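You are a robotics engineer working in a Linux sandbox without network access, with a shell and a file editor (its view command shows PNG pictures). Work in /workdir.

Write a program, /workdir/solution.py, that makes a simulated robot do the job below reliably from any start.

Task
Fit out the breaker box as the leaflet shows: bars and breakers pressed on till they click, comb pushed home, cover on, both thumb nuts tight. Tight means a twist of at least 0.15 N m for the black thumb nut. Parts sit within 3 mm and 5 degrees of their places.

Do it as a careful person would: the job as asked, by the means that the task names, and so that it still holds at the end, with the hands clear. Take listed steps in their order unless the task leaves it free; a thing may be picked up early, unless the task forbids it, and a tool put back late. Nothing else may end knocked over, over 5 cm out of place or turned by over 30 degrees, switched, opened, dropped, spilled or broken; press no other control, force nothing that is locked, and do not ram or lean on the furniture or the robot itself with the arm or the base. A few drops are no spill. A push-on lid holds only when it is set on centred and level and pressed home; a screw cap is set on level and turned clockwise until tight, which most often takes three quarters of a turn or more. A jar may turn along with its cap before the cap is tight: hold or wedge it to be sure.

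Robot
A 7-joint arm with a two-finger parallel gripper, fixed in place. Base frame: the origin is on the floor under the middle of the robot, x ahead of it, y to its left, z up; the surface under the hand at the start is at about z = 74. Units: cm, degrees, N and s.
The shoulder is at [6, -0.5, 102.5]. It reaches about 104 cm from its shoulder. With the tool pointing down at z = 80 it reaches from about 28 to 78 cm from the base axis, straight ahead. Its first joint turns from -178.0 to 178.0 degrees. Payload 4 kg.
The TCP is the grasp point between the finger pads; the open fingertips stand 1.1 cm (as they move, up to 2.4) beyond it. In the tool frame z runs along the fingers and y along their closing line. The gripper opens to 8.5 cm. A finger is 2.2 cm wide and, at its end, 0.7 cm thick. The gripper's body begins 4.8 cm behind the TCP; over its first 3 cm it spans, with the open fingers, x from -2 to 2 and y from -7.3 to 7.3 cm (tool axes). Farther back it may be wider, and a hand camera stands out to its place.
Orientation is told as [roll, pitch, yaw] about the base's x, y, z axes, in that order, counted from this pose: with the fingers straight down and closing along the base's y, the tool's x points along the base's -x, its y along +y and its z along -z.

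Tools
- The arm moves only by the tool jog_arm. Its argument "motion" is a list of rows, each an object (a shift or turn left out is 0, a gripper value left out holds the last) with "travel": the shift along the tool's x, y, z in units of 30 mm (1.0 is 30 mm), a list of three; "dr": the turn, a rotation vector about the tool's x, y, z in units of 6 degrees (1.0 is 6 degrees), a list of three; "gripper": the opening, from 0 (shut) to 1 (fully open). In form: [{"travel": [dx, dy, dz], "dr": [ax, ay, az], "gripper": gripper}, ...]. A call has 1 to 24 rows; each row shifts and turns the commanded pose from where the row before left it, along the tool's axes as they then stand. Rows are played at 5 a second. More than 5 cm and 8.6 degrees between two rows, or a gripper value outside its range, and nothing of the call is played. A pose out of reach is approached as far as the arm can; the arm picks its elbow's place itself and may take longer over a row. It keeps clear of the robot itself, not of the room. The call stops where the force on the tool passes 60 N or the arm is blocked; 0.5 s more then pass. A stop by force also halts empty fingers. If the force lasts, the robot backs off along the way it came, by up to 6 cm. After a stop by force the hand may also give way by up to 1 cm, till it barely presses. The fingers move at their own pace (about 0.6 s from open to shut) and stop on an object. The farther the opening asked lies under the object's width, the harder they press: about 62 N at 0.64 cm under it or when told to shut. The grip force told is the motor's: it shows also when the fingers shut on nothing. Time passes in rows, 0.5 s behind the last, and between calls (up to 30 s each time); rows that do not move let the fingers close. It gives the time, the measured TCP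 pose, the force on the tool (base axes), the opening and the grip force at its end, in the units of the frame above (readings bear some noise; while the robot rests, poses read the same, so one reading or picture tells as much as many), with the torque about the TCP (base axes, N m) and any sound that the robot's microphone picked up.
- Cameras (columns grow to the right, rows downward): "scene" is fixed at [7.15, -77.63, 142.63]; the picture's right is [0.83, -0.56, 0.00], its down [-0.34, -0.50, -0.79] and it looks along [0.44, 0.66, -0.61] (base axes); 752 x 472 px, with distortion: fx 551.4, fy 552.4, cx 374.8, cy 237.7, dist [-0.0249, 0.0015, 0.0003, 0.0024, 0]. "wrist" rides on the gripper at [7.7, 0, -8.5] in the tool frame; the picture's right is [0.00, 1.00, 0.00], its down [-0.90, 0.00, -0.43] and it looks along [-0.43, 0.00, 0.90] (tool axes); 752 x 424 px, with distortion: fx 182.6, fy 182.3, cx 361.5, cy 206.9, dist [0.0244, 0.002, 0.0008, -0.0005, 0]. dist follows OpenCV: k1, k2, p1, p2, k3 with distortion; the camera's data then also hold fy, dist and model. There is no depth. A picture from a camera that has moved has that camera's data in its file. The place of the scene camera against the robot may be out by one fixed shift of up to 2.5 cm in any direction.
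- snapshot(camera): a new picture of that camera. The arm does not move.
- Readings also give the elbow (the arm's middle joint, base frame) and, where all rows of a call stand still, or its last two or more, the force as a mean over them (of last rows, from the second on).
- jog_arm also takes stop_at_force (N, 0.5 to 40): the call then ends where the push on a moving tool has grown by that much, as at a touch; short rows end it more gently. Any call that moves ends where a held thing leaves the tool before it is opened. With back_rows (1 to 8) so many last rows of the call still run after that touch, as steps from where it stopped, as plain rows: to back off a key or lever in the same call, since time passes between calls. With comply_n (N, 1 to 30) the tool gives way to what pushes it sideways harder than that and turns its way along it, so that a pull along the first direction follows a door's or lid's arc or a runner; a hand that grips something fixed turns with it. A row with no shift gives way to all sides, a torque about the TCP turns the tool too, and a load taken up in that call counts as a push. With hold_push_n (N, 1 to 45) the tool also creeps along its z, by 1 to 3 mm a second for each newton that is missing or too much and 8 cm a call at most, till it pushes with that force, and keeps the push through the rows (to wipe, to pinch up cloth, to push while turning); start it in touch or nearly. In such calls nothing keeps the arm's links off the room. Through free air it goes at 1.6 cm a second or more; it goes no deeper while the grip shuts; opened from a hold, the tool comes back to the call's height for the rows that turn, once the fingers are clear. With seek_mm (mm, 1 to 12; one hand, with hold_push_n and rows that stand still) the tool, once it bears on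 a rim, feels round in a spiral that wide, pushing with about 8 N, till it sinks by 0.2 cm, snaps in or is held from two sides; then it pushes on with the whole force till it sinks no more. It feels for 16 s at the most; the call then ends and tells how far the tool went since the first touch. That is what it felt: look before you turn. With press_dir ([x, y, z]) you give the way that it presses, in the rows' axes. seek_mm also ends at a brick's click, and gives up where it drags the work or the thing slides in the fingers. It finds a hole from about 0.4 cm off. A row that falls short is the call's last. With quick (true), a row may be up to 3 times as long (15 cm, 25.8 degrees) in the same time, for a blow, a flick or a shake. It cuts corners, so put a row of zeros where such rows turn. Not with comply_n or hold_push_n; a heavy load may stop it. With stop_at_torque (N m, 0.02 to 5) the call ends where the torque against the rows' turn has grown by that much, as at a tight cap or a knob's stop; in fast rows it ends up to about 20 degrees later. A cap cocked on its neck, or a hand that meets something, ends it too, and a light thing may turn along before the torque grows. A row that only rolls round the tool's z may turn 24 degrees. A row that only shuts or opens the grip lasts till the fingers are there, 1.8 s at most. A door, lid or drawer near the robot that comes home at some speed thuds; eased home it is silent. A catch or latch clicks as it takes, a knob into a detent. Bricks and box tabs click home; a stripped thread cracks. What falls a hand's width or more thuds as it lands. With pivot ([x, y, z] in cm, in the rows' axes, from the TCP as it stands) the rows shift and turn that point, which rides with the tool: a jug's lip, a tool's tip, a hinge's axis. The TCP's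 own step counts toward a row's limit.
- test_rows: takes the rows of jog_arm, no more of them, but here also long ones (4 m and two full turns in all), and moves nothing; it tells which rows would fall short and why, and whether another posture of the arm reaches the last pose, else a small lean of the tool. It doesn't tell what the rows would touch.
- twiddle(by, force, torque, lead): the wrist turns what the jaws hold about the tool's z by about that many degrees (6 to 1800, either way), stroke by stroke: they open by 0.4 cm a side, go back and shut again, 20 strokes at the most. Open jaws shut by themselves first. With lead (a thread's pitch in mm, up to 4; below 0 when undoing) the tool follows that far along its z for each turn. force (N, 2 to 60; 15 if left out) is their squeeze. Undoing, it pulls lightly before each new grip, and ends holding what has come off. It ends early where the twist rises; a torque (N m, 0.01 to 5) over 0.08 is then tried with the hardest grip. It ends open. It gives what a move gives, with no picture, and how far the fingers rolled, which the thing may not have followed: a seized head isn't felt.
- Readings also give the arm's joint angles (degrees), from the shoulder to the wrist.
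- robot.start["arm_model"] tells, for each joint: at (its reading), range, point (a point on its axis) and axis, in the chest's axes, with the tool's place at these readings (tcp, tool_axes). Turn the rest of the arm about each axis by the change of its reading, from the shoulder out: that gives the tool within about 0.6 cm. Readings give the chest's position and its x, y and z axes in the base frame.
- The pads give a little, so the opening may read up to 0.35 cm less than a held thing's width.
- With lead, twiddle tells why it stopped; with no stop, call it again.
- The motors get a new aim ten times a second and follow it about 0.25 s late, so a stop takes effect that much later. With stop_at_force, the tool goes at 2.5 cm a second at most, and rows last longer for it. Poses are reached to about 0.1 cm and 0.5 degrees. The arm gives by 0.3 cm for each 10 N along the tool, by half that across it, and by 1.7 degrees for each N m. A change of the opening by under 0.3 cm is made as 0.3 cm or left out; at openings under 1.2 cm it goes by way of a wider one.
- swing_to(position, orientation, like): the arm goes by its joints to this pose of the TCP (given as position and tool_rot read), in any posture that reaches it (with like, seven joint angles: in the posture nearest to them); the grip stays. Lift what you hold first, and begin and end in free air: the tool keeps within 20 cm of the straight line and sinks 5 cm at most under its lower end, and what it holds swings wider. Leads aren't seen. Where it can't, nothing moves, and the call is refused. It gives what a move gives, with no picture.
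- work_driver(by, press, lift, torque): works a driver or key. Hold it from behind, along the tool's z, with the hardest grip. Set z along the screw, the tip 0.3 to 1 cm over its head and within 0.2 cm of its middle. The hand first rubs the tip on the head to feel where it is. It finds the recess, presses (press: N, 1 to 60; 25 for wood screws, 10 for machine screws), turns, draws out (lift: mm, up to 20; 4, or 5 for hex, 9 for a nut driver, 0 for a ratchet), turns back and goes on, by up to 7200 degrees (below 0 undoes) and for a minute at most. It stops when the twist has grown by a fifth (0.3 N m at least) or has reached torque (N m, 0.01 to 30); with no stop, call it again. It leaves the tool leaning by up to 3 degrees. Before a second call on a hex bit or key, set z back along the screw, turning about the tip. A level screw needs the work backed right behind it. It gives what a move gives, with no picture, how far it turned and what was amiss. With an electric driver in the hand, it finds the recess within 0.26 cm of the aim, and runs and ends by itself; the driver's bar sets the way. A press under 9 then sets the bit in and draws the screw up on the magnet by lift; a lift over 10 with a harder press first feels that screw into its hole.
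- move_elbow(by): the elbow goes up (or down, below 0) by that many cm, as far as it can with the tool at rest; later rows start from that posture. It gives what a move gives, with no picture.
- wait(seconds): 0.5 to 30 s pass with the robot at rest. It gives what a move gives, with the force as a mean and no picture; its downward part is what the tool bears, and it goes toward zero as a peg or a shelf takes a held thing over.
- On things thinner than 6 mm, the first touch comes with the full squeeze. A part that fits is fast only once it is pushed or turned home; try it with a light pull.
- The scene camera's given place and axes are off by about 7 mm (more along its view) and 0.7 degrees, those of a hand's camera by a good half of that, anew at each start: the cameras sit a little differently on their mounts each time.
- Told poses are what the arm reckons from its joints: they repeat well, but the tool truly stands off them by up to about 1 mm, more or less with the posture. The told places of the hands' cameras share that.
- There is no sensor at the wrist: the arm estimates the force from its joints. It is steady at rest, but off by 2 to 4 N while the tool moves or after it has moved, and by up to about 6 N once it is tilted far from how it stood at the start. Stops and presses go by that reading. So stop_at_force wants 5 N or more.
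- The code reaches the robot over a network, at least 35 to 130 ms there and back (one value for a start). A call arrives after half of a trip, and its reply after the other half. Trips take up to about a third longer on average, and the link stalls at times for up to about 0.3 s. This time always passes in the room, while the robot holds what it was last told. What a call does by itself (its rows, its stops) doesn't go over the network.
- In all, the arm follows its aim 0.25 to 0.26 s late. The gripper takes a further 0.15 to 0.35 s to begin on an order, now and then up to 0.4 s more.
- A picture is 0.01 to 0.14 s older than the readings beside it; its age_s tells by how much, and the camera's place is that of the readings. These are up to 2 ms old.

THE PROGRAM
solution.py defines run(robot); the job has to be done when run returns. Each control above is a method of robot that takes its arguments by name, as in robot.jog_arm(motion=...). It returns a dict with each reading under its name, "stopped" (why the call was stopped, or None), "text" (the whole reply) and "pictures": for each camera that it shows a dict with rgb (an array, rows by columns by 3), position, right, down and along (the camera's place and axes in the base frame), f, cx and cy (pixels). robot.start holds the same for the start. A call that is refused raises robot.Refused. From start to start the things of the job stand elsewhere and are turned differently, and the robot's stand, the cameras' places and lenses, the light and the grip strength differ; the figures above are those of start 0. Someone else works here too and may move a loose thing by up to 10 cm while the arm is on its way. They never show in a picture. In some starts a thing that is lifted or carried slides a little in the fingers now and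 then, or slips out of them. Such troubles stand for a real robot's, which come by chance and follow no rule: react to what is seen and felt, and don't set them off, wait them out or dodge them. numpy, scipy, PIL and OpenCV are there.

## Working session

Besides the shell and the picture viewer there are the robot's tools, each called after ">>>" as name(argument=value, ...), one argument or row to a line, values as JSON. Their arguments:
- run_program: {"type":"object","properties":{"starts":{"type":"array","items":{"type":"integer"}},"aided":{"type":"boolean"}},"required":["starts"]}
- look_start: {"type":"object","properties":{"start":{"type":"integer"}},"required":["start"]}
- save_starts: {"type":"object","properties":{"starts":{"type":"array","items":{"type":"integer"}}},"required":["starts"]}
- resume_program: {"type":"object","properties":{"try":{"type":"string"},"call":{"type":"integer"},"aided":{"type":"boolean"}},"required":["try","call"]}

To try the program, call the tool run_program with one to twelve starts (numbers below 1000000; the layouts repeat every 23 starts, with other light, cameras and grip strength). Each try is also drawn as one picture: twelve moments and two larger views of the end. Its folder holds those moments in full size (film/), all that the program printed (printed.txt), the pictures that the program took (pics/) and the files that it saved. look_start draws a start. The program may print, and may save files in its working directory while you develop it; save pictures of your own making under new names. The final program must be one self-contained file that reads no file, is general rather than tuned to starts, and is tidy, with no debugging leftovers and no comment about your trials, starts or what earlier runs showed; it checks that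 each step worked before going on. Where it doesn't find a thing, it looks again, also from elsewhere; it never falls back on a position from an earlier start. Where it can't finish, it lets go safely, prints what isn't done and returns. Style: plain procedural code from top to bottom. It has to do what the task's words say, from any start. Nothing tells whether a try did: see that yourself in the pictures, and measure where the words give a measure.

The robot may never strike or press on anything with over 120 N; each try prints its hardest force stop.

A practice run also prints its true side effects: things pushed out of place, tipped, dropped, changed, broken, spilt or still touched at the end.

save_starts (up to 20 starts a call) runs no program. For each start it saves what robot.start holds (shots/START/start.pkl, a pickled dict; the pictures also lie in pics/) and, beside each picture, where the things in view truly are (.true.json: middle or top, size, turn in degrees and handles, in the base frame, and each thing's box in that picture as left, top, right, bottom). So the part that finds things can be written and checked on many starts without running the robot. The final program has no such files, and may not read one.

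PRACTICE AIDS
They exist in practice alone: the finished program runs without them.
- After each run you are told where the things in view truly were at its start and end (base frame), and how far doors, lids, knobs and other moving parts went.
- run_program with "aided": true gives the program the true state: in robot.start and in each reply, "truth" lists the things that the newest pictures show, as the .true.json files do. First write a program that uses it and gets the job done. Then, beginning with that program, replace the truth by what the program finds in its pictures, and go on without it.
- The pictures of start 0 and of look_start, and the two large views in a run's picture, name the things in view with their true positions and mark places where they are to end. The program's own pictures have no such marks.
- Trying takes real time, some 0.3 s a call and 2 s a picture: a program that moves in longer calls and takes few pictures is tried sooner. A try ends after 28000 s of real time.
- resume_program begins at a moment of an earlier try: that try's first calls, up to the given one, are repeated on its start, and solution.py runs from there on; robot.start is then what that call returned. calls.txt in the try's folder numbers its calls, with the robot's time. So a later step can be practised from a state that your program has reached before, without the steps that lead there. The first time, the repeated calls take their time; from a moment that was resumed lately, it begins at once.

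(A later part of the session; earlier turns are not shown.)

```bash
cd /workdir; cat src/70_work.py
```

```text
# ---------------------------------------------------------------- taking and setting down

def approach(step):
    """Looks at a thing from close by and comes over it as planned; False if the plan no longer suits its place."""
    name, poses = step['name'], world['poses']
    planned = poses[name]
    tool = planned @ step['pick']
    lean = unit(np.cross(-Z, tool[:3, 2])) * min(tilt_of(tool), 20)
    outlook = tool_pose(tool[:3, 3], roll_of(tool), lean)
    set_fingers(step['width'] + 1.2)
    travel(in_the_clear(outlook @ frame((tool[2, 3] - TRAVEL_Z - 2) * Z), bulk()))
    if not look(name) or not alike(planned, poses[name], 0.6, 6):
        return False
    travel(above(shifted(poses[name] @ step['pick'], 2.4 * way_out(tool)), bulk()))
    return True


def grip(step):
    """Grips a thing as planned; False if the plan no longer suits its place."""
    if not approach(step):
        return False
    name, poses = step['name'], world['poses']
    tool = poses[name] @ step['pick']
    if lower(tool, way=way_out(tool)) < 0.3:
        set_fingers(0)
        if abs(world['width'] - step['width']) < 0.4:
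            sunk = step['tool'][:3, :3].T @ poses[name][2, :3] * (world['tcp'][2, 3] - tool[2, 3])
            world.update({'held': name, 'held width': world['width'], 'in hand': inverse(step['tool'] @ frame(sunk * [1, 0, 1]))})
            return True
    if name == 'cover' and world['width'] < 0.5:
        poses[name] = poses[name] @ frame(rotation=turn(Z, 180))
    else:
        world['lost'].append(name)
        world['missed'].append(step['pick'])
    set_fingers(step['width'] + 1.2)
    raise Setback('the fingers missed the ' + name)


def release(spare):
    set_fingers(world['held width'] + spare)
    rise()


def put_down(place):
    name = world['held']
    travel(above(place @ inverse(world['in hand']), bulk()))
    if not look():
        raise Setback('a thing has moved')
    if lower(shifted(place, -0.1 * Z) @ inverse(world['in hand']), 5) > 1.25:
        world['blocked'].append(middle_of(name, place))
        raise Setback('the place for the ' + name + ' was not free')
    release(1.2)
    world['poses'][name], world['doubts'][name] = place, 0


def put_aside():
    """Sets what the hand holds down on a free piece of the table."""
    name, hold = world['held'], {'tool': inverse(world['in hand']), 'width': world['held width']}
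    world['plans'] += 1
    maps = height_maps(name)
    places = free_places(name, RESTS[name], maps)
    tools = places @ hold['tool']
    costs = hold_costs(tools[:, None], [hold], maps, collision=50)[:, 0]
    costs += edge_costs(places) + 0.05 * np.linalg.norm(tools[:, :2, 3] - world['tcp'][:2, 3], axis=1)
    for row in np.argsort(costs)[:15]:
        if np.isfinite(costs[row]) and within_reach(tools[row]):
            return put_down(places[row])
    raise Stuck('no room to set the ' + name + ' down')


def roll_comb(step):
    """Rolls a toppled comb over one of its edges with the fingertips."""
    if not approach(step):
        return
    pose, (point, edge, degrees) = world['poses']['comb'], step['roll']
    tool = pose @ step['tool']
    rolled = [pose @ frame(edge, turn(X, -share * degrees)) @ inverse(frame(edge)) for share in np.linspace(0, 1, 11)]
    path = [shifted(tool, apply(each, point) - apply(pose, point) - 0.15 * Z) for each in rolled[:8]]
    if lower(shifted(tool, 0.3 * Z)) < 0.3:
        ahead = unit((rolled[-1] - pose)[:3, 3] * [1, 1, 0])
        move(path + [shifted(path[-1], 0.8 * ahead + 0.4 * Z)], step=0.15)
    rise()
    world['lost'].append('comb')


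def push_free(name):
    """Pushes a thing that can't be gripped where it lies."""
    start, end = plan_push(name)
    set_fingers(0)
    travel(above(start, bulk()))
    if lower(start) < 0.3:
        move([end], step=0.2, stop_at_force=8)
    rise()
    world['lost'].append(name)


def base_shift():
    """How far the base has to come toward the robot for the upright hand to reach all the seats."""
    points = apply(world['poses']['base'], [(x, y, 12) for x, y, _ in SEATS.values()])
    pulls = np.arange(0, 14, 0.25)
    spare = np.array([spare_reach(np.array([tool_pose(point - pull * X) for point in points])).min() for pull in pulls])
    return 0 if spare[0] > 1.3 else pulls[np.minimum(spare, 2).argmax()]


def pull_base(distance):
    """Slides the base toward the robot by its rail or, first, takes a thing out of its way."""
    poses = world['poses']
    for name in [name for name in poses if name != 'base']:
        points = apply(poses[name], surface(MODELS[name], 1))[:, None] + np.linspace(0, distance + 0.4, 15)[:, None] * X
        if (np.abs(apply(inverse(poses['base']), points)[..., :2]) < (11.3, 8.3)).all(-1).any():
            step = plan(name, away_from='base')
            if not step:
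                raise Stuck('the base is out of reach and the ' + name + ' is in its way')
            if grip(step):
                put_down(step['place'])
            return
    holds = grasps('base')
    tools = np.array([[shifted(poses['base'], -pull * X) @ hold['tool'] for hold in holds] for pull in (0, distance)])
    hold = holds[hold_costs(tools, holds, height_maps('base'), collision=50).sum(0).argmin()]
    if grip(dict(hold, name='base', pick=hold['tool'])):
        move([shifted(world['aim'], -distance * X)], stop_at_force=25)
        pose = poses['base']
        release(1.2)
        poses['base'] = resting('base', turn(Z, heading(pose[:3, 0])), *pose[:2, 3])


# ---------------------------------------------------------------- mounting

def seat_tool(seat, offset):
    """The tool's pose that has the held part at an offset, in the base's axes, from its seat."""
    return world['poses']['base'] @ shifted(seat, offset) @ inverse(world['in hand'])


def line_up(seat, offset):
    """Brings the held part to an offset from its seat, looking at it and the base from above and from there."""
    for _ in range(4):
        travel(above(seat_tool(seat, offset), bulk()))
        if look('base'):
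            move([above(seat_tool(seat, offset), bulk())])
            if lower(seat_tool(seat, offset)) > 0.4:
                raise Setback('something stands over the seat')
            if look('base'):
                move([seat_tool(seat, offset)])
                return
    raise Setback('the base keeps moving')


def rub(offsets):
    """Moves the tool by small offsets along the base's x and y and back, as it presses down lightly."""
    axes, start = world['poses']['base'][:3, :2], shifted(world['aim'], -0.25 * Z)
    move([start] + [shifted(start, axes @ offset) for offset in offsets] + [start], step=0.1)


def clicks():
    """How many parts have been heard to click home, less those heard to come out again."""
    return world['sounds'].count('snap') - world['sounds'].count('pop')


def press_till_click(wanted):
    """Presses down by steps; a part that goes down without a click is then slid a little along its seat."""
    for goal in (18, 30, 40, 47, 52, 54):
        if clicks() < wanted and world['force'][2] < goal - 2:
            move([shifted(world['aim'], (world['force'][2] - goal) / 23 * Z)], step=0.25)
    move([shifted(world['aim'], max(world['force'][2] - 4, 0) / 23 * Z)], step=0.5)
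    eased = world['aim']
    for slide in (0, -0.15, 0.15):
        if clicks() < wanted:
            move([shifted(eased, slide * world['poses']['base'][:3, 0])], step=0.1)
    return clicks() >= wanted


def press_on(name, seat):
    """Presses a bar or a breaker on till it clicks. A breaker goes down clear of its neighbour and of the comb's shelf."""
    bar = 'bar' in name
    lead_in = np.array([0, 0, 1.5] if bar else [0.35, 0.15, 1.7])
    misses = [(0, 0, 0), (0.25, 0, 0), (-0.25, 0, 0)] if bar else [(0.05, 0, 0), (0.1, 0.12, 0), (0.1, -0.12, 0), (0.25, 0.2, 0)]
    wanted = clicks() + 1
    line_up(seat, lead_in)
    for miss in np.array(misses):
        move([seat_tool(seat, lead_in + miss)], step=0.5)
        if bar or lower(seat_tool(seat, lead_in + miss - 0.85 * Z)) < 0.2:
            move([seat_tool(seat, miss + 0.75 * Z)], step=0.2)
            if lower(seat_tool(seat, miss - 0.4 * Z), 6) < 0.85:
                if bar:
                    rub([(0.15, 0), (-0.15, 0)])
                if press_till_click(wanted):
                    return release(0.7)
        move([shifted(world['aim'], Z)], step=0.5)
    raise Setback('the ' + name + ' did not click')


def push_comb(seat):
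    """Sets the comb on its shelf and pushes it home with the fingers' sides or, for lack of room, a finger's back."""
    poses = world['poses']
    line_up(seat, (0, -1.65, 0.9))
    if lower(seat_tool(seat, (0, -1.65, -0.3)), 5) > 1.1:
        raise Setback('the comb did not reach its shelf')
    release(0.7)
    poses['comb'] = poses['base'] @ shifted(seat, -1.65 * Y)
    holds = [{'width': width, 'face': face, 'tool': frame([1.85, -7.35 - face, 2.3 + fingertip(width)], turn(Z, yaw) @ DOWN)}
             for yaw, width, face in ((90, 4, 1.1), (270, 4, 1.1), (0, 0, 0.95), (180, 0, 0.95))]
    tools = np.array([[poses['base'] @ hold['tool'] for hold in holds]])
    hold = holds[(hold_costs(tools, holds, height_maps('comb'), collision=30)[0] + [0, 0, 12, 12]).argmin()]
    set_fingers(hold['width'])
    off = np.eye(4)
    for force, allowed in ((9, 0.16), (12, 0.2), (16, 0.25), (19, 0.3)):
        start = poses['base'] @ hold['tool']
        travel(above(start, bulk()))
        if lower(start) < 0.3:
            move([poses['base'] @ shifted(hold['tool'], 2.7 * Y)], step=0.2, stop_at_force=force)
            front = apply(inverse(poses['base']), world['tcp'][:3, 3])[1] + hold['face']
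            poses['comb'] = poses['base'] @ shifted(seat, min(front + 0.64 - seat[1, 3], 0) * Y)
            if abs(off[0, 3]) > 0.1:
                move([shifted(world['aim'], poses['base'][:3, :2] @ way) for way in ((0, 0.1), (-off[0, 3], 0.1))])
            move([shifted(world['aim'], -poses['base'][:3, 1])], step=1)
        rise()
        if not look('base', 'comb'):
            break
        off = inverse(poses['base'] @ seat) @ poses['comb']
        if abs(off[0, 3]) < allowed and off[1, 3] > -allowed and abs(heading(off[:3, 0])) < 2:
            return
    raise Setback('the comb did not go home')


def cover_height(x, y):
    """Touches the cover's top with the shut fingers; returns how far it is over its seat there."""
    yaw = heading((inverse(world['poses']['base']) @ world['aim'] @ frame(rotation=DOWN))[:3, 0])
    tool = world['poses']['base'] @ frame([x, y, 5.5 + fingertip(0)], turn(Z, yaw) @ DOWN)
    travel(above(tool, bulk()))
    return lower(tool, 6) - 0.3


def set_cover(seat):
    """Lets the cover down over the breakers and studs, and rubs it home where it stands proud."""
    line_up(seat, (0, 0, 2.9))
    for x, y in ((0, 0), (0, -0.12), (0, 0.12), (0.2, 0), (-0.2, 0), (0.2, -0.2), (-0.2, -0.2), (0.2, 0.2), (-0.2, 0.2)):
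        move([seat_tool(seat, (x, y, 2.5))], step=0.5)
        if lower(seat_tool(seat, (x, y, 0.45)), 6) < 0.3:
            break
        move([shifted(world['aim'], Z)], step=0.5)
    else:
        raise Setback('the cover did not go over the studs')
    release(0.4)
    world['poses']['cover'] = world['poses']['base'] @ seat
    set_fingers(0)
    for wide in (0.2, 0.3, 0.4):
        proud = False
        for y in (-5.5, 6.3):
            if cover_height(0, y) > 0.1:
                proud = True
                rub([(0, -wide), (wide, 0), (0, wide), (-wide, 0)])
            rise()
        if not proud:
            return
    print('The cover may stand a little proud.')


def tighten(spot, resisted=0):
    """Turns the nut over a spot, given in the base's frame, till it has resisted twice running; True if it did."""
    for _ in range(10):
        position = apply(world['poses']['base'], [spot[0], spot[1], 6.4 + fingertip(2.48)])
        set_fingers(3.7)
        move([tool_pose(position, roll_of(world['aim']))], step=0.5)
        reply = world['robot'].twiddle(by=1080, lead=1, torque=0.3)
        take_readings(reply)
        world['aim'] = world['tcp']
        resisted = resisted + 1 if 'torque asked for' in str(reply['stopped']) else 0
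        if resisted == 2 or 'nothing' in str(reply['stopped']):
            break
    set_fingers(3.7)
    rise()
    return resisted == 2


def screw_on(name, seat):
    """Lets a thumb nut down over its stud, feeling round for it where needed, and turns it till it is tight."""
    line_up(seat, (0, 0, 2.6))
    for x, y in ((0, 0), (0.15, 0.15), (-0.15, -0.15), (0.15, -0.15), (-0.15, 0.15)):
        move([seat_tool(seat, (x, y, 2.6))], step=0.5)
        goal = seat_tool(seat, (x, y, 0.3))
        if lower(goal, 5) > 1.05 and lower(goal, 7) > 1.05:
            move([world['aim']], hold_push_n=8, seek_mm=5)
            world['aim'] = world['tcp']
        if world['tcp'][2, 3] < goal[2, 3] + 1.05:
            break
        move([shifted(world['aim'], 0.5 * Z)], step=0.5)
    else:
        raise Setback('the ' + name + ' did not go on its stud')
    world['nuts'][name] = apply(inverse(world['poses']['base']), world['poses'][name][:3, 3])
    if not tighten(world['nuts'][name]):
        raise Stuck('the ' + name + ' does not get tight')


def check_nut(name):
    """Tries a nut again, since the cover may have settled under the other one."""
    for _ in range(3):
        tool = tool_pose(apply(world['poses']['base'], np.r_[world['nuts'][name][:2], 6.4 + fingertip(2.48)]))
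        travel(above(tool, bulk()))
        if look('base') and lower(tool) < 0.3 and tighten(world['nuts'][name], 1):
            return
    raise Stuck('the ' + name + ' could not be checked')


def fit_part(name):
    """Takes a part, by way of the table where it must be turned or taken anew, and mounts it."""
    world['part'] = name
    for _ in range(16):
        try:
            rise()
            search()
            if world['held']:
                put_aside()
            if base_shift() and len(SOLIDS['base']) == len(MODELS['base']):
                pull_base(base_shift())
                continue
            step = plan_with_room(name)
            if not step:
                push_free(name)
                continue
            if 'roll' in step:
                roll_comb(step)
                continue
            if not grip(step):
                continue
            if step['seat'] is None:
                put_down(step['place'])
                continue
            if name == 'comb':
                push_comb(step['seat'])
            elif name == 'cover':
                set_cover(step['seat'])
            elif 'nut' in name:
                screw_on(name, step['seat'])
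            else:
                press_on(name, step['seat'])
            SOLIDS['base'] = np.vstack([SOLIDS['base'], MODELS[name] + np.r_[np.repeat(SEATS[name], 2), 0, 0]])
            del world['poses'][name]
            return
        except Setback as setback:
            print('Trying again:', setback)
    raise Stuck('too many setbacks with the ' + name)


def start_up(robot):
    SOLIDS.update(MODELS)
    joints = np.array(robot.start['arm_model']['point'] + [robot.start['arm_model']['tcp']])
    world.clear()
    world.update({'robot': robot, 'held': None, 'sounds': '', 'poses': {}, 'lost': [], 'doubts': {}, 'missed': [], 'nuts': {}, 'plans': 0,
                  'blocked': [], 'part': None,
                  'mount': np.eye(4), 'table colour': np.full(3, 130.0), 'front': 36, 'foot': 84, 'middle stand': 0,
                  'links': np.linalg.norm(np.diff(joints[1::2], axis=0), axis=1),
                  'shoulder': np.array([joints[0, 0], 0, robot.start['chest position'][2] + joints[1, 2]])})
    take_readings(robot.start)
    world['aim'] = world['tcp']


def let_go():
    """Leaves the hand empty and clear of the things."""
    world['lost'].clear()
    if world['held']:
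        try:
            rise()
            put_aside()
        except (Stuck, Setback):
            move([shifted(world['aim'], (TABLE_Z + 1.5 - world['aim'][2, 3]) * Z)], stop_at_force=6)
            release(0.7)
    travel(in_the_clear(tool_pose(world['tcp'][:3, 3] * [1, 1, 0] + (TABLE_Z + 25) * Z), bulk()))


def run(robot):
    start_up(robot)
    to_do = list(SEATS)
    try:
        survey()
        while to_do:
            fit_part(to_do[0])
            del to_do[0]
        check_nut('first nut')
    except (Stuck, Setback, robot.Refused) as reason:
        print('Stopped:', reason)
        print('Not done:', ', '.join(to_do))
    try:
        let_go()
    except (Stuck, Setback, robot.Refused) as reason:
        print('The hand is not clear:', reason)
```

```bash
cd /workdir; cat src/10_geom.py src/20_models.py src/40_arm.py
```

```text
"""Fits out the breaker box as its leaflet shows.

Lengths are in cm, angles in degrees; a pose is a 4 x 4 matrix. Things are found by fitting
models made of blocks and cylinders to the pictures of the hand camera.
"""
import cv2
import numpy as np
from scipy.spatial.transform import Rotation

X, Y, Z = np.eye(3)
TABLE_Z = 74.0
TRAVEL_Z = TABLE_Z + 9.3                    # above everything that stands on the table
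SAFE_DEPTH = 12                             # things are carried this far in from the table's edge
DOWN = np.diag([-1.0, 1.0, -1.0])           # the tool's axes at roll, pitch and yaw 0
CAMERA = np.array([7.7, 0.0, -8.5])         # the hand camera in the tool's frame
CELL = 0.3                                  # grid of the search for things
FINE_CELL = 0.15                            # the same for fallen things
ON_TABLE = (3, 3, 0.003, 0.01, 0.01, 15)    # how far a fit may shift and turn a resting thing
FALLEN = (3, 3, 2, 20, 20, 20)              # the same for one that lies on other things
FIRM_IN_HAND = (0.3, 0.1, 0.005, 0.2, 0.2, 0.3)     # the same, in the tool's axes, for a held thing
LOOSE_IN_HAND = (0.5, 0.1, 0.5, 1, 5, 1)            # and for one that has slid in the fingers

# The leaflet's steps: each part with its place in the frame of the box's base.
SEATS = {'blue bar': (-4.5, 6.2, 1.2), 'green bar': (3.5, 6.2, 1.2),
         'main switch': (-5.55, 0, 0.8), 'earth leakage unit': (-1.85, 0, 0.8), 'white breaker': (0.925, 0, 0.8),
         'first grey breaker': (2.775, 0, 0.8), 'second grey breaker': (4.625, 0, 0.8), 'black breaker': (6.475, 0, 0.8),
         'comb': (1.85, -4.64, 2.0), 'cover': (0, 0, 1.8), 'first nut': (-9.7, -6.4, 5.8), 'second nut': (9.7, 6.4, 5.8)}
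EASIEST_FIRST = ('base', 'cover', 'comb', 'main switch', 'earth leakage unit', 'blue bar', 'green bar', 'first nut',
                 'second nut', 'white breaker', 'black breaker', 'first grey breaker', 'second grey breaker')

world = {}                                  # the robot, its last readings and all that is known of the things


class Setback(Exception):
    """A step went wrong and may be tried again."""


class Stuck(Exception):
    """The job can't go on."""


# ---------------------------------------------------------------- poses

def turn(axis, degrees):
    return Rotation.from_rotvec(np.radians(degrees) * np.asarray(axis, float)).as_matrix()


def frame(position=(0, 0, 0), rotation=np.eye(3)):
    pose = np.eye(4)
    pose[:3, :3], pose[:3, 3] = rotation, position
    return pose


def inverse(pose):
    return frame(-pose[:3, :3].T @ pose[:3, 3], pose[:3, :3].T)


def apply(pose, points):
    return np.asarray(points, float) @ pose[:3, :3].T + pose[:3, 3]


def shifted(pose, by):
    return frame(pose[:3, 3] + by, pose[:3, :3])


def nudge(six):
    """The pose of a shift and a rotation vector in degrees."""
    return frame(six[:3], Rotation.from_rotvec(six[3:], degrees=True).as_matrix())


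def twist(rotation):
    return Rotation.from_matrix(rotation).as_rotvec(degrees=True)


def apart(a, b):
    """Distance and angle between two poses."""
    return np.linalg.norm(a[:3, 3] - b[:3, 3]), np.linalg.norm(twist(a[:3, :3].T @ b[:3, :3]))


def alike(a, b, distance, degrees):
    return np.all(np.array(apart(a, b)) <= (distance, degrees))


def heading(vector):
    return np.degrees(np.arctan2(vector[..., 1], vector[..., 0]))


def wrap(degrees):
    return (degrees + 180) % 360 - 180


def unit(vectors):
    return vectors / np.maximum(np.linalg.norm(vectors, axis=-1, keepdims=True), 1e-9)


# ---------------------------------------------------------------- models
# A solid is a row x0, x1, y0, y1, z0, z1, paint, round. A part's x points right as seen from
# its front, its y to the back; its origin is the middle of its underside.

(TABLE, BLACK, GREY, WHITE, RED, CREAM, BLUE, GREEN, ORANGE, BRASS, STEEL, SHELL, COPPER, SHELF, FLOOR,
 LIGHT_PRINT, DARK_PRINT) = range(17)
PAINTS = np.array([[1, 1, 1], [.11, .09, .08], [.52, .48, .46], [1.35, 1.27, 1.2], [1.2, .17, .12], [1.3, 1.14, .75],
                   [.23, .57, 1.13], [.33, .86, .3], [1.36, .7, .2], [.75, .5, .17], [1, .92, .82], [.82, .79, .74],
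                   [.7, .25, .1], [.27, .25, .24], [.64, .61, .57], [1.1, 1.05, 1.02], [.9, .85, .8]])


def block(x0, x1, y0, y1, z0, z1, paint=BLACK):
    return [min(x0, x1), max(x0, x1), min(y0, y1), max(y0, y1), z0, z1, paint, 0]


def post(x, y, radius, z0, z1, paint=BLACK):
    return [x - radius, x + radius, y - radius, y + radius, z0, z1, paint, 1]


def base_solids():
    solids = [block(-10.9, 10.9, -7.9, 7.9, 0, 0.8, FLOOR), block(-8.2, 8.2, -1.75, 1.75, 0.8, 1.4, STEEL),
              block(-4, 7.6, -7.7, -4.12, 0.8, 2, SHELF)]
    solids += [block(x - 0.7, x + 0.7, -0.24, 0.24, 1.4, 1.401) for x in np.arange(-3, 4) * 2.2]
    for s in (-1, 1):
        solids += [block(-11, 11, s * 7.7, s * 8, 0, 1.8, SHELL), block(s * 10.7, s * 11, -8, 8, 0, 1.8, SHELL),
                   post(s * 9.7, s * 6.4, 0.6, 0.8, 5.5, SHELL), post(s * 9.7, s * 6.4, 0.3, 5.5, 7.6, STEEL)]
    for x, paint in ((-4.5, BLUE), (3.5, GREEN)):
        solids += [block(x - 3.1, x + 3.1, 5.2, 7.2, 0.8, 1.2, paint)]
        solids += [block(x + s * 2.85, x + s * 3.1, 5.2, 7.2, 0.8, 1.5, paint) for s in (-1, 1)]
    return solids


def breaker_solids(half, paint, lever):
    solids = [block(-half, half, -4, -1.8, 0, 0.6, paint), block(-half, half, 1.8, 4, 0, 0.6, paint),
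              block(-half, half, -3.1, 4, 0.6, 4.5, paint), block(-half, half, -4, 0, 0.6, 1.5, paint),
              block(-half, half, -4, 0, 2.05, 4.5, paint), block(-half, half, -2.25, 2.25, 4.5, 6.4, paint),
              block(0.17 - half, half - 0.17, -1.7, 0.1, 6.4, 6.401),
              block(0.3 - half, half - 0.3, -1.5, -0.7, 6.4, 7.1, lever)]
    solids += [post(x, y, 0.36, 4.5, 4.501, SHELL) for x in {0.87 - half, half - 0.87} for y in (-3.2, 3.2)]
    if paint in (GREY, BLACK):
        solids.append(block(-0.7, 0.7, 0.8, 1.5, 6.4, 6.401, LIGHT_PRINT))
    return solids


def bar_solids(paint):
    solids = [block(-2.78, 2.78, -0.7, 0.7, 0, 1.38, paint), block(-2.58, 2.58, -0.44, 0.44, 1.38, 2.18, BRASS)]
    for x in np.arange(-2.5, 3) * 0.805:
        solids += [post(x, 0, 0.24, 2.18, 2.32, STEEL), block(x - 0.17, x + 0.17, -0.441, 0.441, 1.59, 1.93)]
    return solids


def comb_solids():
    teeth = [block(x - 0.3, x + 0.3, 0.64, 1.44, 0.52, 0.55, COPPER) for x in np.arange(-2.5, 3) * 1.85]
    return [block(-5.5, 5.5, -0.64, 0.64, 0, 1.6, ORANGE)] + teeth


def nut_solids():
    return [post(0, 0, 1.28, 0.48, 1.4), post(0, 0, 0.6, 0, 0.48)]


def cover_solids():
    solids = [block(-4.45, 4.45, 3.15, 4.55, 4, 5.5, WHITE), block(-6.8, -5.2, -4.1, -3.3, 4, 4.001, DARK_PRINT)]
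    for s in (-1, 1):
        solids += [block(-11, 11, s * 2.35, s * 8, 3.97, 4, WHITE), block(s * 7.4, s * 11, -8, 8, 3.97, 4, WHITE),
                   block(-11, 11, s * 7.7, s * 8, 0, 4, WHITE), block(s * 10.7, s * 11, -8, 8, 0, 4, WHITE),
                   post(s * 9.7, s * 6.4, 0.37, 4, 4.001)]
    return solids


MODELS = {name: np.array(solids, float) for name, solids in {
    'base': base_solids(), 'cover': cover_solids(), 'comb': comb_solids(),
    'blue bar': bar_solids(BLUE), 'green bar': bar_solids(GREEN),
    'main switch': breaker_solids(1.76, RED, BLACK), 'earth leakage unit': breaker_solids(1.76, CREAM, BLUE),
    'white breaker': breaker_solids(0.87, WHITE, BLACK), 'black breaker': breaker_solids(0.87, BLACK, WHITE),
    'first grey breaker': breaker_solids(0.87, GREY, BLACK), 'second grey breaker': breaker_solids(0.87, GREY, BLACK),
    'first nut': nut_solids(), 'second nut': nut_solids()}.items()}
SOLIDS = dict(MODELS)                       # here the base grows by each part that is fitted to it

# The ways a thing can rest on the table, upright first.
RESTS = {name: [np.eye(3)] + [turn(axis, angle) for axis, angle in (
    () if name in ('base', 'cover') or 'nut' in name else
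    ((X, 90), (X, 180)) if 'bar' in name or name == 'comb' else ((Y, 90), (Y, -90)))] for name in SOLIDS}
# The ways a toppled comb lies, each with the point to roll it by and the edge that it rolls over, toward upright.
COMB_ROLLS = [(233, (0, -0.46, -0.24), (0, 0.64, 1.6), 53), (180, (0, -0.34, 0), (0, -0.64, 1.6), 90),
              (90, (0, 0.64, 0.3), (0, -0.64, 0), 90)]


def corners(solids):
    return solids[:, [(i, j, k) for i in (0, 1) for j in (2, 3) for k in (4, 5)]]


def surface(solids, spacing):
    """Points all over the faces of solids."""
    clouds = []
    for solid in solids:
        low, high = solid[0:6:2], solid[1:6:2]
        ticks = [np.linspace(-1, 1, int(np.ceil(size / spacing)) + 1) for size in high - low]
        cube = np.stack(np.meshgrid(*ticks), -1).reshape(-1, 3)
        cube = cube[np.abs(cube).max(1) == 1]
        if solid[7]:
            cube[:, :2] = unit(cube[:, :2]) * np.abs(cube[:, :2]).max(1, keepdims=True)
        clouds.append((low + high) / 2 + cube * (high - low) / 2)
    return np.vstack(clouds)


def resting(name, rotation, x=0.0, y=0.0):
    """The pose of a thing on the table with its middle over x, y."""
    points = corners(SOLIDS[name]).reshape(-1, 3)
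    middle = rotation @ (points.min(0) + points.max(0)) / 2
    return frame([x - middle[0], y - middle[1], TABLE_Z - (points @ rotation[2]).min()], rotation)


def middle_of(name, pose):
    points = corners(SOLIDS[name]).reshape(-1, 3)
    return apply(pose, (points.min(0) + points.max(0)) / 2)


def fingertip(width):
    """How far the fingertips stand beyond the TCP at an opening."""
    return np.sqrt(5.75 ** 2 - (width / 2 - 0.57) ** 2) - 3.36


def hand_solids(width):
    """The hand in the tool's frame: ten solids for the fingers, then its body and the camera."""
    half, tip = width / 2, fingertip(width)
    solids = []
    for s in (-1, 1):
        solids += [block(-1.1, 1.1, s * half, s * (half + 0.7), tip - 0.65, tip),
                   block(-1.1, 1.1, s * half, s * (half + 1.1), tip - 3.9, tip - 0.65),
                   block(-1.4, 1.4, s * half, s * (half + 2.1), tip - 4.5, tip - 3.9),
                   block(-1.4, 1.4, s * (half + 0.2), s * (half + 3.05), tip - 5.6, tip - 4.5),
                   block(-2, 2, s * (half + 0.2), s * (half + 3.05), -6.5, tip - 5.4)]
    reach = max(half + 3.05, 6.2)
    return np.array(solids + [block(-2, 2, -reach, reach, -9.3, -6), post(0, 0, 4.3, -34, -7.6),
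                              block(3.8, 10.2, -1.5, 1.5, -13, -7.9), block(0, 7.8, -4.8, 4.8, -18.5, -14),
                              block(-6.3, -3.8, -2, 2, -13.5, -8.5)])



# ---------------------------------------------------------------- the arm

def take_readings(reply):
    world['tcp'] = frame(reply['position'], Rotation.from_euler('xyz', reply['tool_rot'], degrees=True).as_matrix() @ DOWN)
    world['force'] = np.array(reply['force'], float)
    world['width'] = reply['grip_width']
    world['joints'] = np.array(reply['joint angles'], float)
    world['sounds'] += str(reply.get('heard', ''))
    if world['held']:
        world['poses'][world['held']] = world['tcp'] @ world['in hand']


def rows_through(start, poses, step, angle):
    rows = []
    for pose in poses:
        distance, degrees = apart(start, pose)
        count = int(max(1, np.ceil(distance / step), np.ceil(degrees / angle)))
        shift, rotation = (pose[:3, 3] - start[:3, 3]) / count, start[:3, :3]
        spin = twist(rotation.T @ pose[:3, :3]) / count
        for _ in range(count):
            rows.append({'travel': (rotation.T @ shift / 3).tolist(), 'dr': (spin / 6).tolist()})
            rotation = rotation @ Rotation.from_rotvec(spin, degrees=True).as_matrix()
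        start = pose
    return rows


def move(poses, step=4.9, **options):
    """Moves the tool through the poses; returns why it ended early, or nothing."""
    rows = rows_through(world['aim'], poses, step, 8.4)
    for first in range(0, len(rows), 24):
        reply = world['robot'].jog_arm(motion=rows[first:first + 24], **options)
        take_readings(reply)
        reason = reply['stopped'] or next((key for key in reply if 'out of reach' in key), '')
        if reason:
            world['aim'] = world['tcp']
        if world['held'] and abs(world['width'] - world['held width']) > 0.6:
            world['aim'] = world['tcp']
            world['lost'].append(world['held'])
            set_fingers(world['held width'] + 0.7)
            raise Setback('it slipped out of the fingers')
        if reason:
            return reason
    world['aim'] = poses[-1]
    if np.linalg.norm(world['force']) < 5:
        error = inverse(world['aim']) @ world['tcp']
        world['aim'] = world['aim'] @ nudge(0.3 * np.r_[error[:3, 3], twist(error[:3, :3])])
    return ''


def set_fingers(width):
    world['held'] = None
    take_readings(world['robot'].jog_arm(motion=[{'gripper': float(np.clip(width / 8.5, 0, 1))}]))


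def way_out(tool):
    """The shift that lifts the tool by 1 cm with its fingers sliding along what lies between them."""
    way = Z - tool[:3, 1] * tool[2, 1]
    return way / way[2]


def lower(pose, force=7, way=Z):
    """Goes down to a pose, slowly at the end, or to a touch; returns how far above the pose it stopped."""
    for _ in range(2):
        height = world['aim'][2, 3] - pose[2, 3]
        move([shifted(pose, rise * way) for rise in (2.4, 1.2, 0.9, 0.6, 0.3) if rise < height] + [pose], stop_at_force=force)
        if world['tcp'][2, 3] < pose[2, 3] + 1.3:
            break
    return world['tcp'][2, 3] - pose[2, 3]


def tool_pose(position, roll=0.0, lean=(0, 0, 0)):
    """The tool, pointing down but for its lean; at roll 0 its camera is on the side away from the robot."""
    flat = turn(Z, heading(position) + 180 + roll) @ DOWN
    return frame(position, Rotation.from_rotvec(lean, degrees=True).as_matrix() @ flat)


def roll_of(poses):
    side, axis = poses[..., :3, 0], poses[..., :3, 2]
    return wrap(heading(side + axis * side[..., 2:] / (1.000001 - axis[..., 2:])) - heading(poses[..., :3, 3]))


def tilt_of(poses):
    return np.degrees(np.arccos(np.clip(-poses[..., 2, 2], -1, 1)))


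def spare_reach(poses):
    """How far, in cm, poses stay inside the arm's stretch, fold and wrist bend."""
    upper, fore, hand = world['links']
    axis = poses[..., :3, 2]
    wrist = poses[..., :3, 3] - hand * axis
    line = wrist - world['shoulder'][2] * Z - world['shoulder'][0] * unit(wrist * [1, 1, 0])
    distance = np.linalg.norm(line, axis=-1)
    along = unit(line)
    cosine = np.clip((distance ** 2 + fore ** 2 - upper ** 2) / (2 * distance * fore), -1, 1)[..., None]
    forearm = along * cosine - unit(Z - along * along[..., 2:]) * np.sqrt(1 - cosine ** 2)
    bend = np.degrees(np.arccos(np.clip((forearm * axis).sum(-1), -1, 1)))
    return np.minimum(np.minimum(upper + fore - distance, distance - 26), (112 - bend) / 3)


def stand_gap(points):
    """How far points are in front of the leaflet stands, which lean back from their foot line."""
    rise = points[..., 2] - TABLE_Z
    lean = np.where(np.abs(points[..., 1] - world['middle stand']) < 17, 0.577 * rise, np.minimum(0.2 + 0.4 * rise, 4))
    return world['foot'] + lean + 99 * (rise > 29) - points[..., 0]


def bulk():
    """Points of the hand and of what it holds, in the tool's frame."""
    points = surface(hand_solids(world['width']), 3)
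    if world['held']:
        points = np.vstack([points, apply(world['in hand'], corners(SOLIDS[world['held']]).reshape(-1, 3))])
    return points


def above(pose, points):
    return shifted(pose, max(0, TRAVEL_Z - apply(pose, points)[:, 2].min()) * Z)


def in_the_clear(pose, points):
    """The pose, moved up and toward the robot till it is clear of the things and the stands and well within reach."""
    pose = above(pose, points)
    pose = shifted(pose, min(0, stand_gap(apply(pose, points)).min() - 2) * X)
    outward = unit(pose[:3, 3] * [1, 1, 0])
    tries = np.array([shifted(pose, -step * outward) for step in np.r_[0:25:0.5, 0:-20:-0.5]])
    return tries[np.minimum(spare_reach(tries), 2.5).argmax()]


def route(start, roll, target, points, count=0):
    """Poses that lead from start, which has the given roll, to target without rolling past the wrist's limit."""
    ends = [np.r_[pose[:3, 3], spin, unit(np.cross(-Z, pose[:3, 2])) * tilt_of(pose)]
            for pose, spin in ((start, roll), (target, roll_of(target)))]
    change = ends[1] - ends[0]
    count = count or int(max(np.linalg.norm(change[:3]) / 4.2, np.linalg.norm(change[3:]) / 7)) + 1
    between = ends[0] + np.outer(np.arange(1, count) / count, change)
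    if world['held'] and count > 3:
        between[:, 0] = np.maximum(between[:, 0], world['front'] + SAFE_DEPTH)
    return [in_the_clear(tool_pose(state[:3], state[3], state[4:]), points) for state in between] + [target]


def present_roll():
    roll = roll_of(world['aim'])
    return roll if abs(roll) < 135 else roll + 360 * round((world['joints'][4] + world['joints'][6] - roll) / 360)


def rise():
    pose = above(world['aim'], bulk())
    if pose[2, 3] > world['aim'][2, 3] + 0.3:
        move([pose], step=2)


def unwind():
    """Goes high up and swings to a posture with the elbow up and all joints far from their ends."""
    x, y, z = world['aim'][:3, 3]
    move([shifted(world['aim'], [min(0, 50 - x), 0, max(0, TABLE_Z + 28 - z)])])
    position = np.array([46, np.clip(y, -30, 30), TABLE_Z + 32])
    yaw = float(heading(position))
    take_readings(world['robot'].swing_to(position=position.tolist(), orientation=[0, 0, wrap(yaw + 180)],
                                          like=[yaw, 20, 0, 80, 0, 80, 0]))
    world['aim'] = world['tcp']


def travel(target):
    """Goes up, and then over the things to a pose that is itself above them."""
    for _ in range(2):
        rise()
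        if not move(route(world['aim'], present_roll(), target, bulk())) or apart(world['tcp'], target)[0] < 1:
            return
        rise()
        unwind()
    raise Setback('the arm was stopped on its way')


def within_reach(*poses):
    """Whether the arm can go from where it is down to each of the poses in turn."""
    points, start, roll, path = bulk(), world['aim'], present_roll(), []
    for pose in poses:
        hover = above(pose, points)
        path += route(start, roll, hover, points, 9) + [pose, hover]
        start, roll = hover, roll_of(hover)
    rows = rows_through(world['aim'], path[:-1], 200, 170)
    return 'would fall short' not in world['robot'].test_rows(motion=rows)
```

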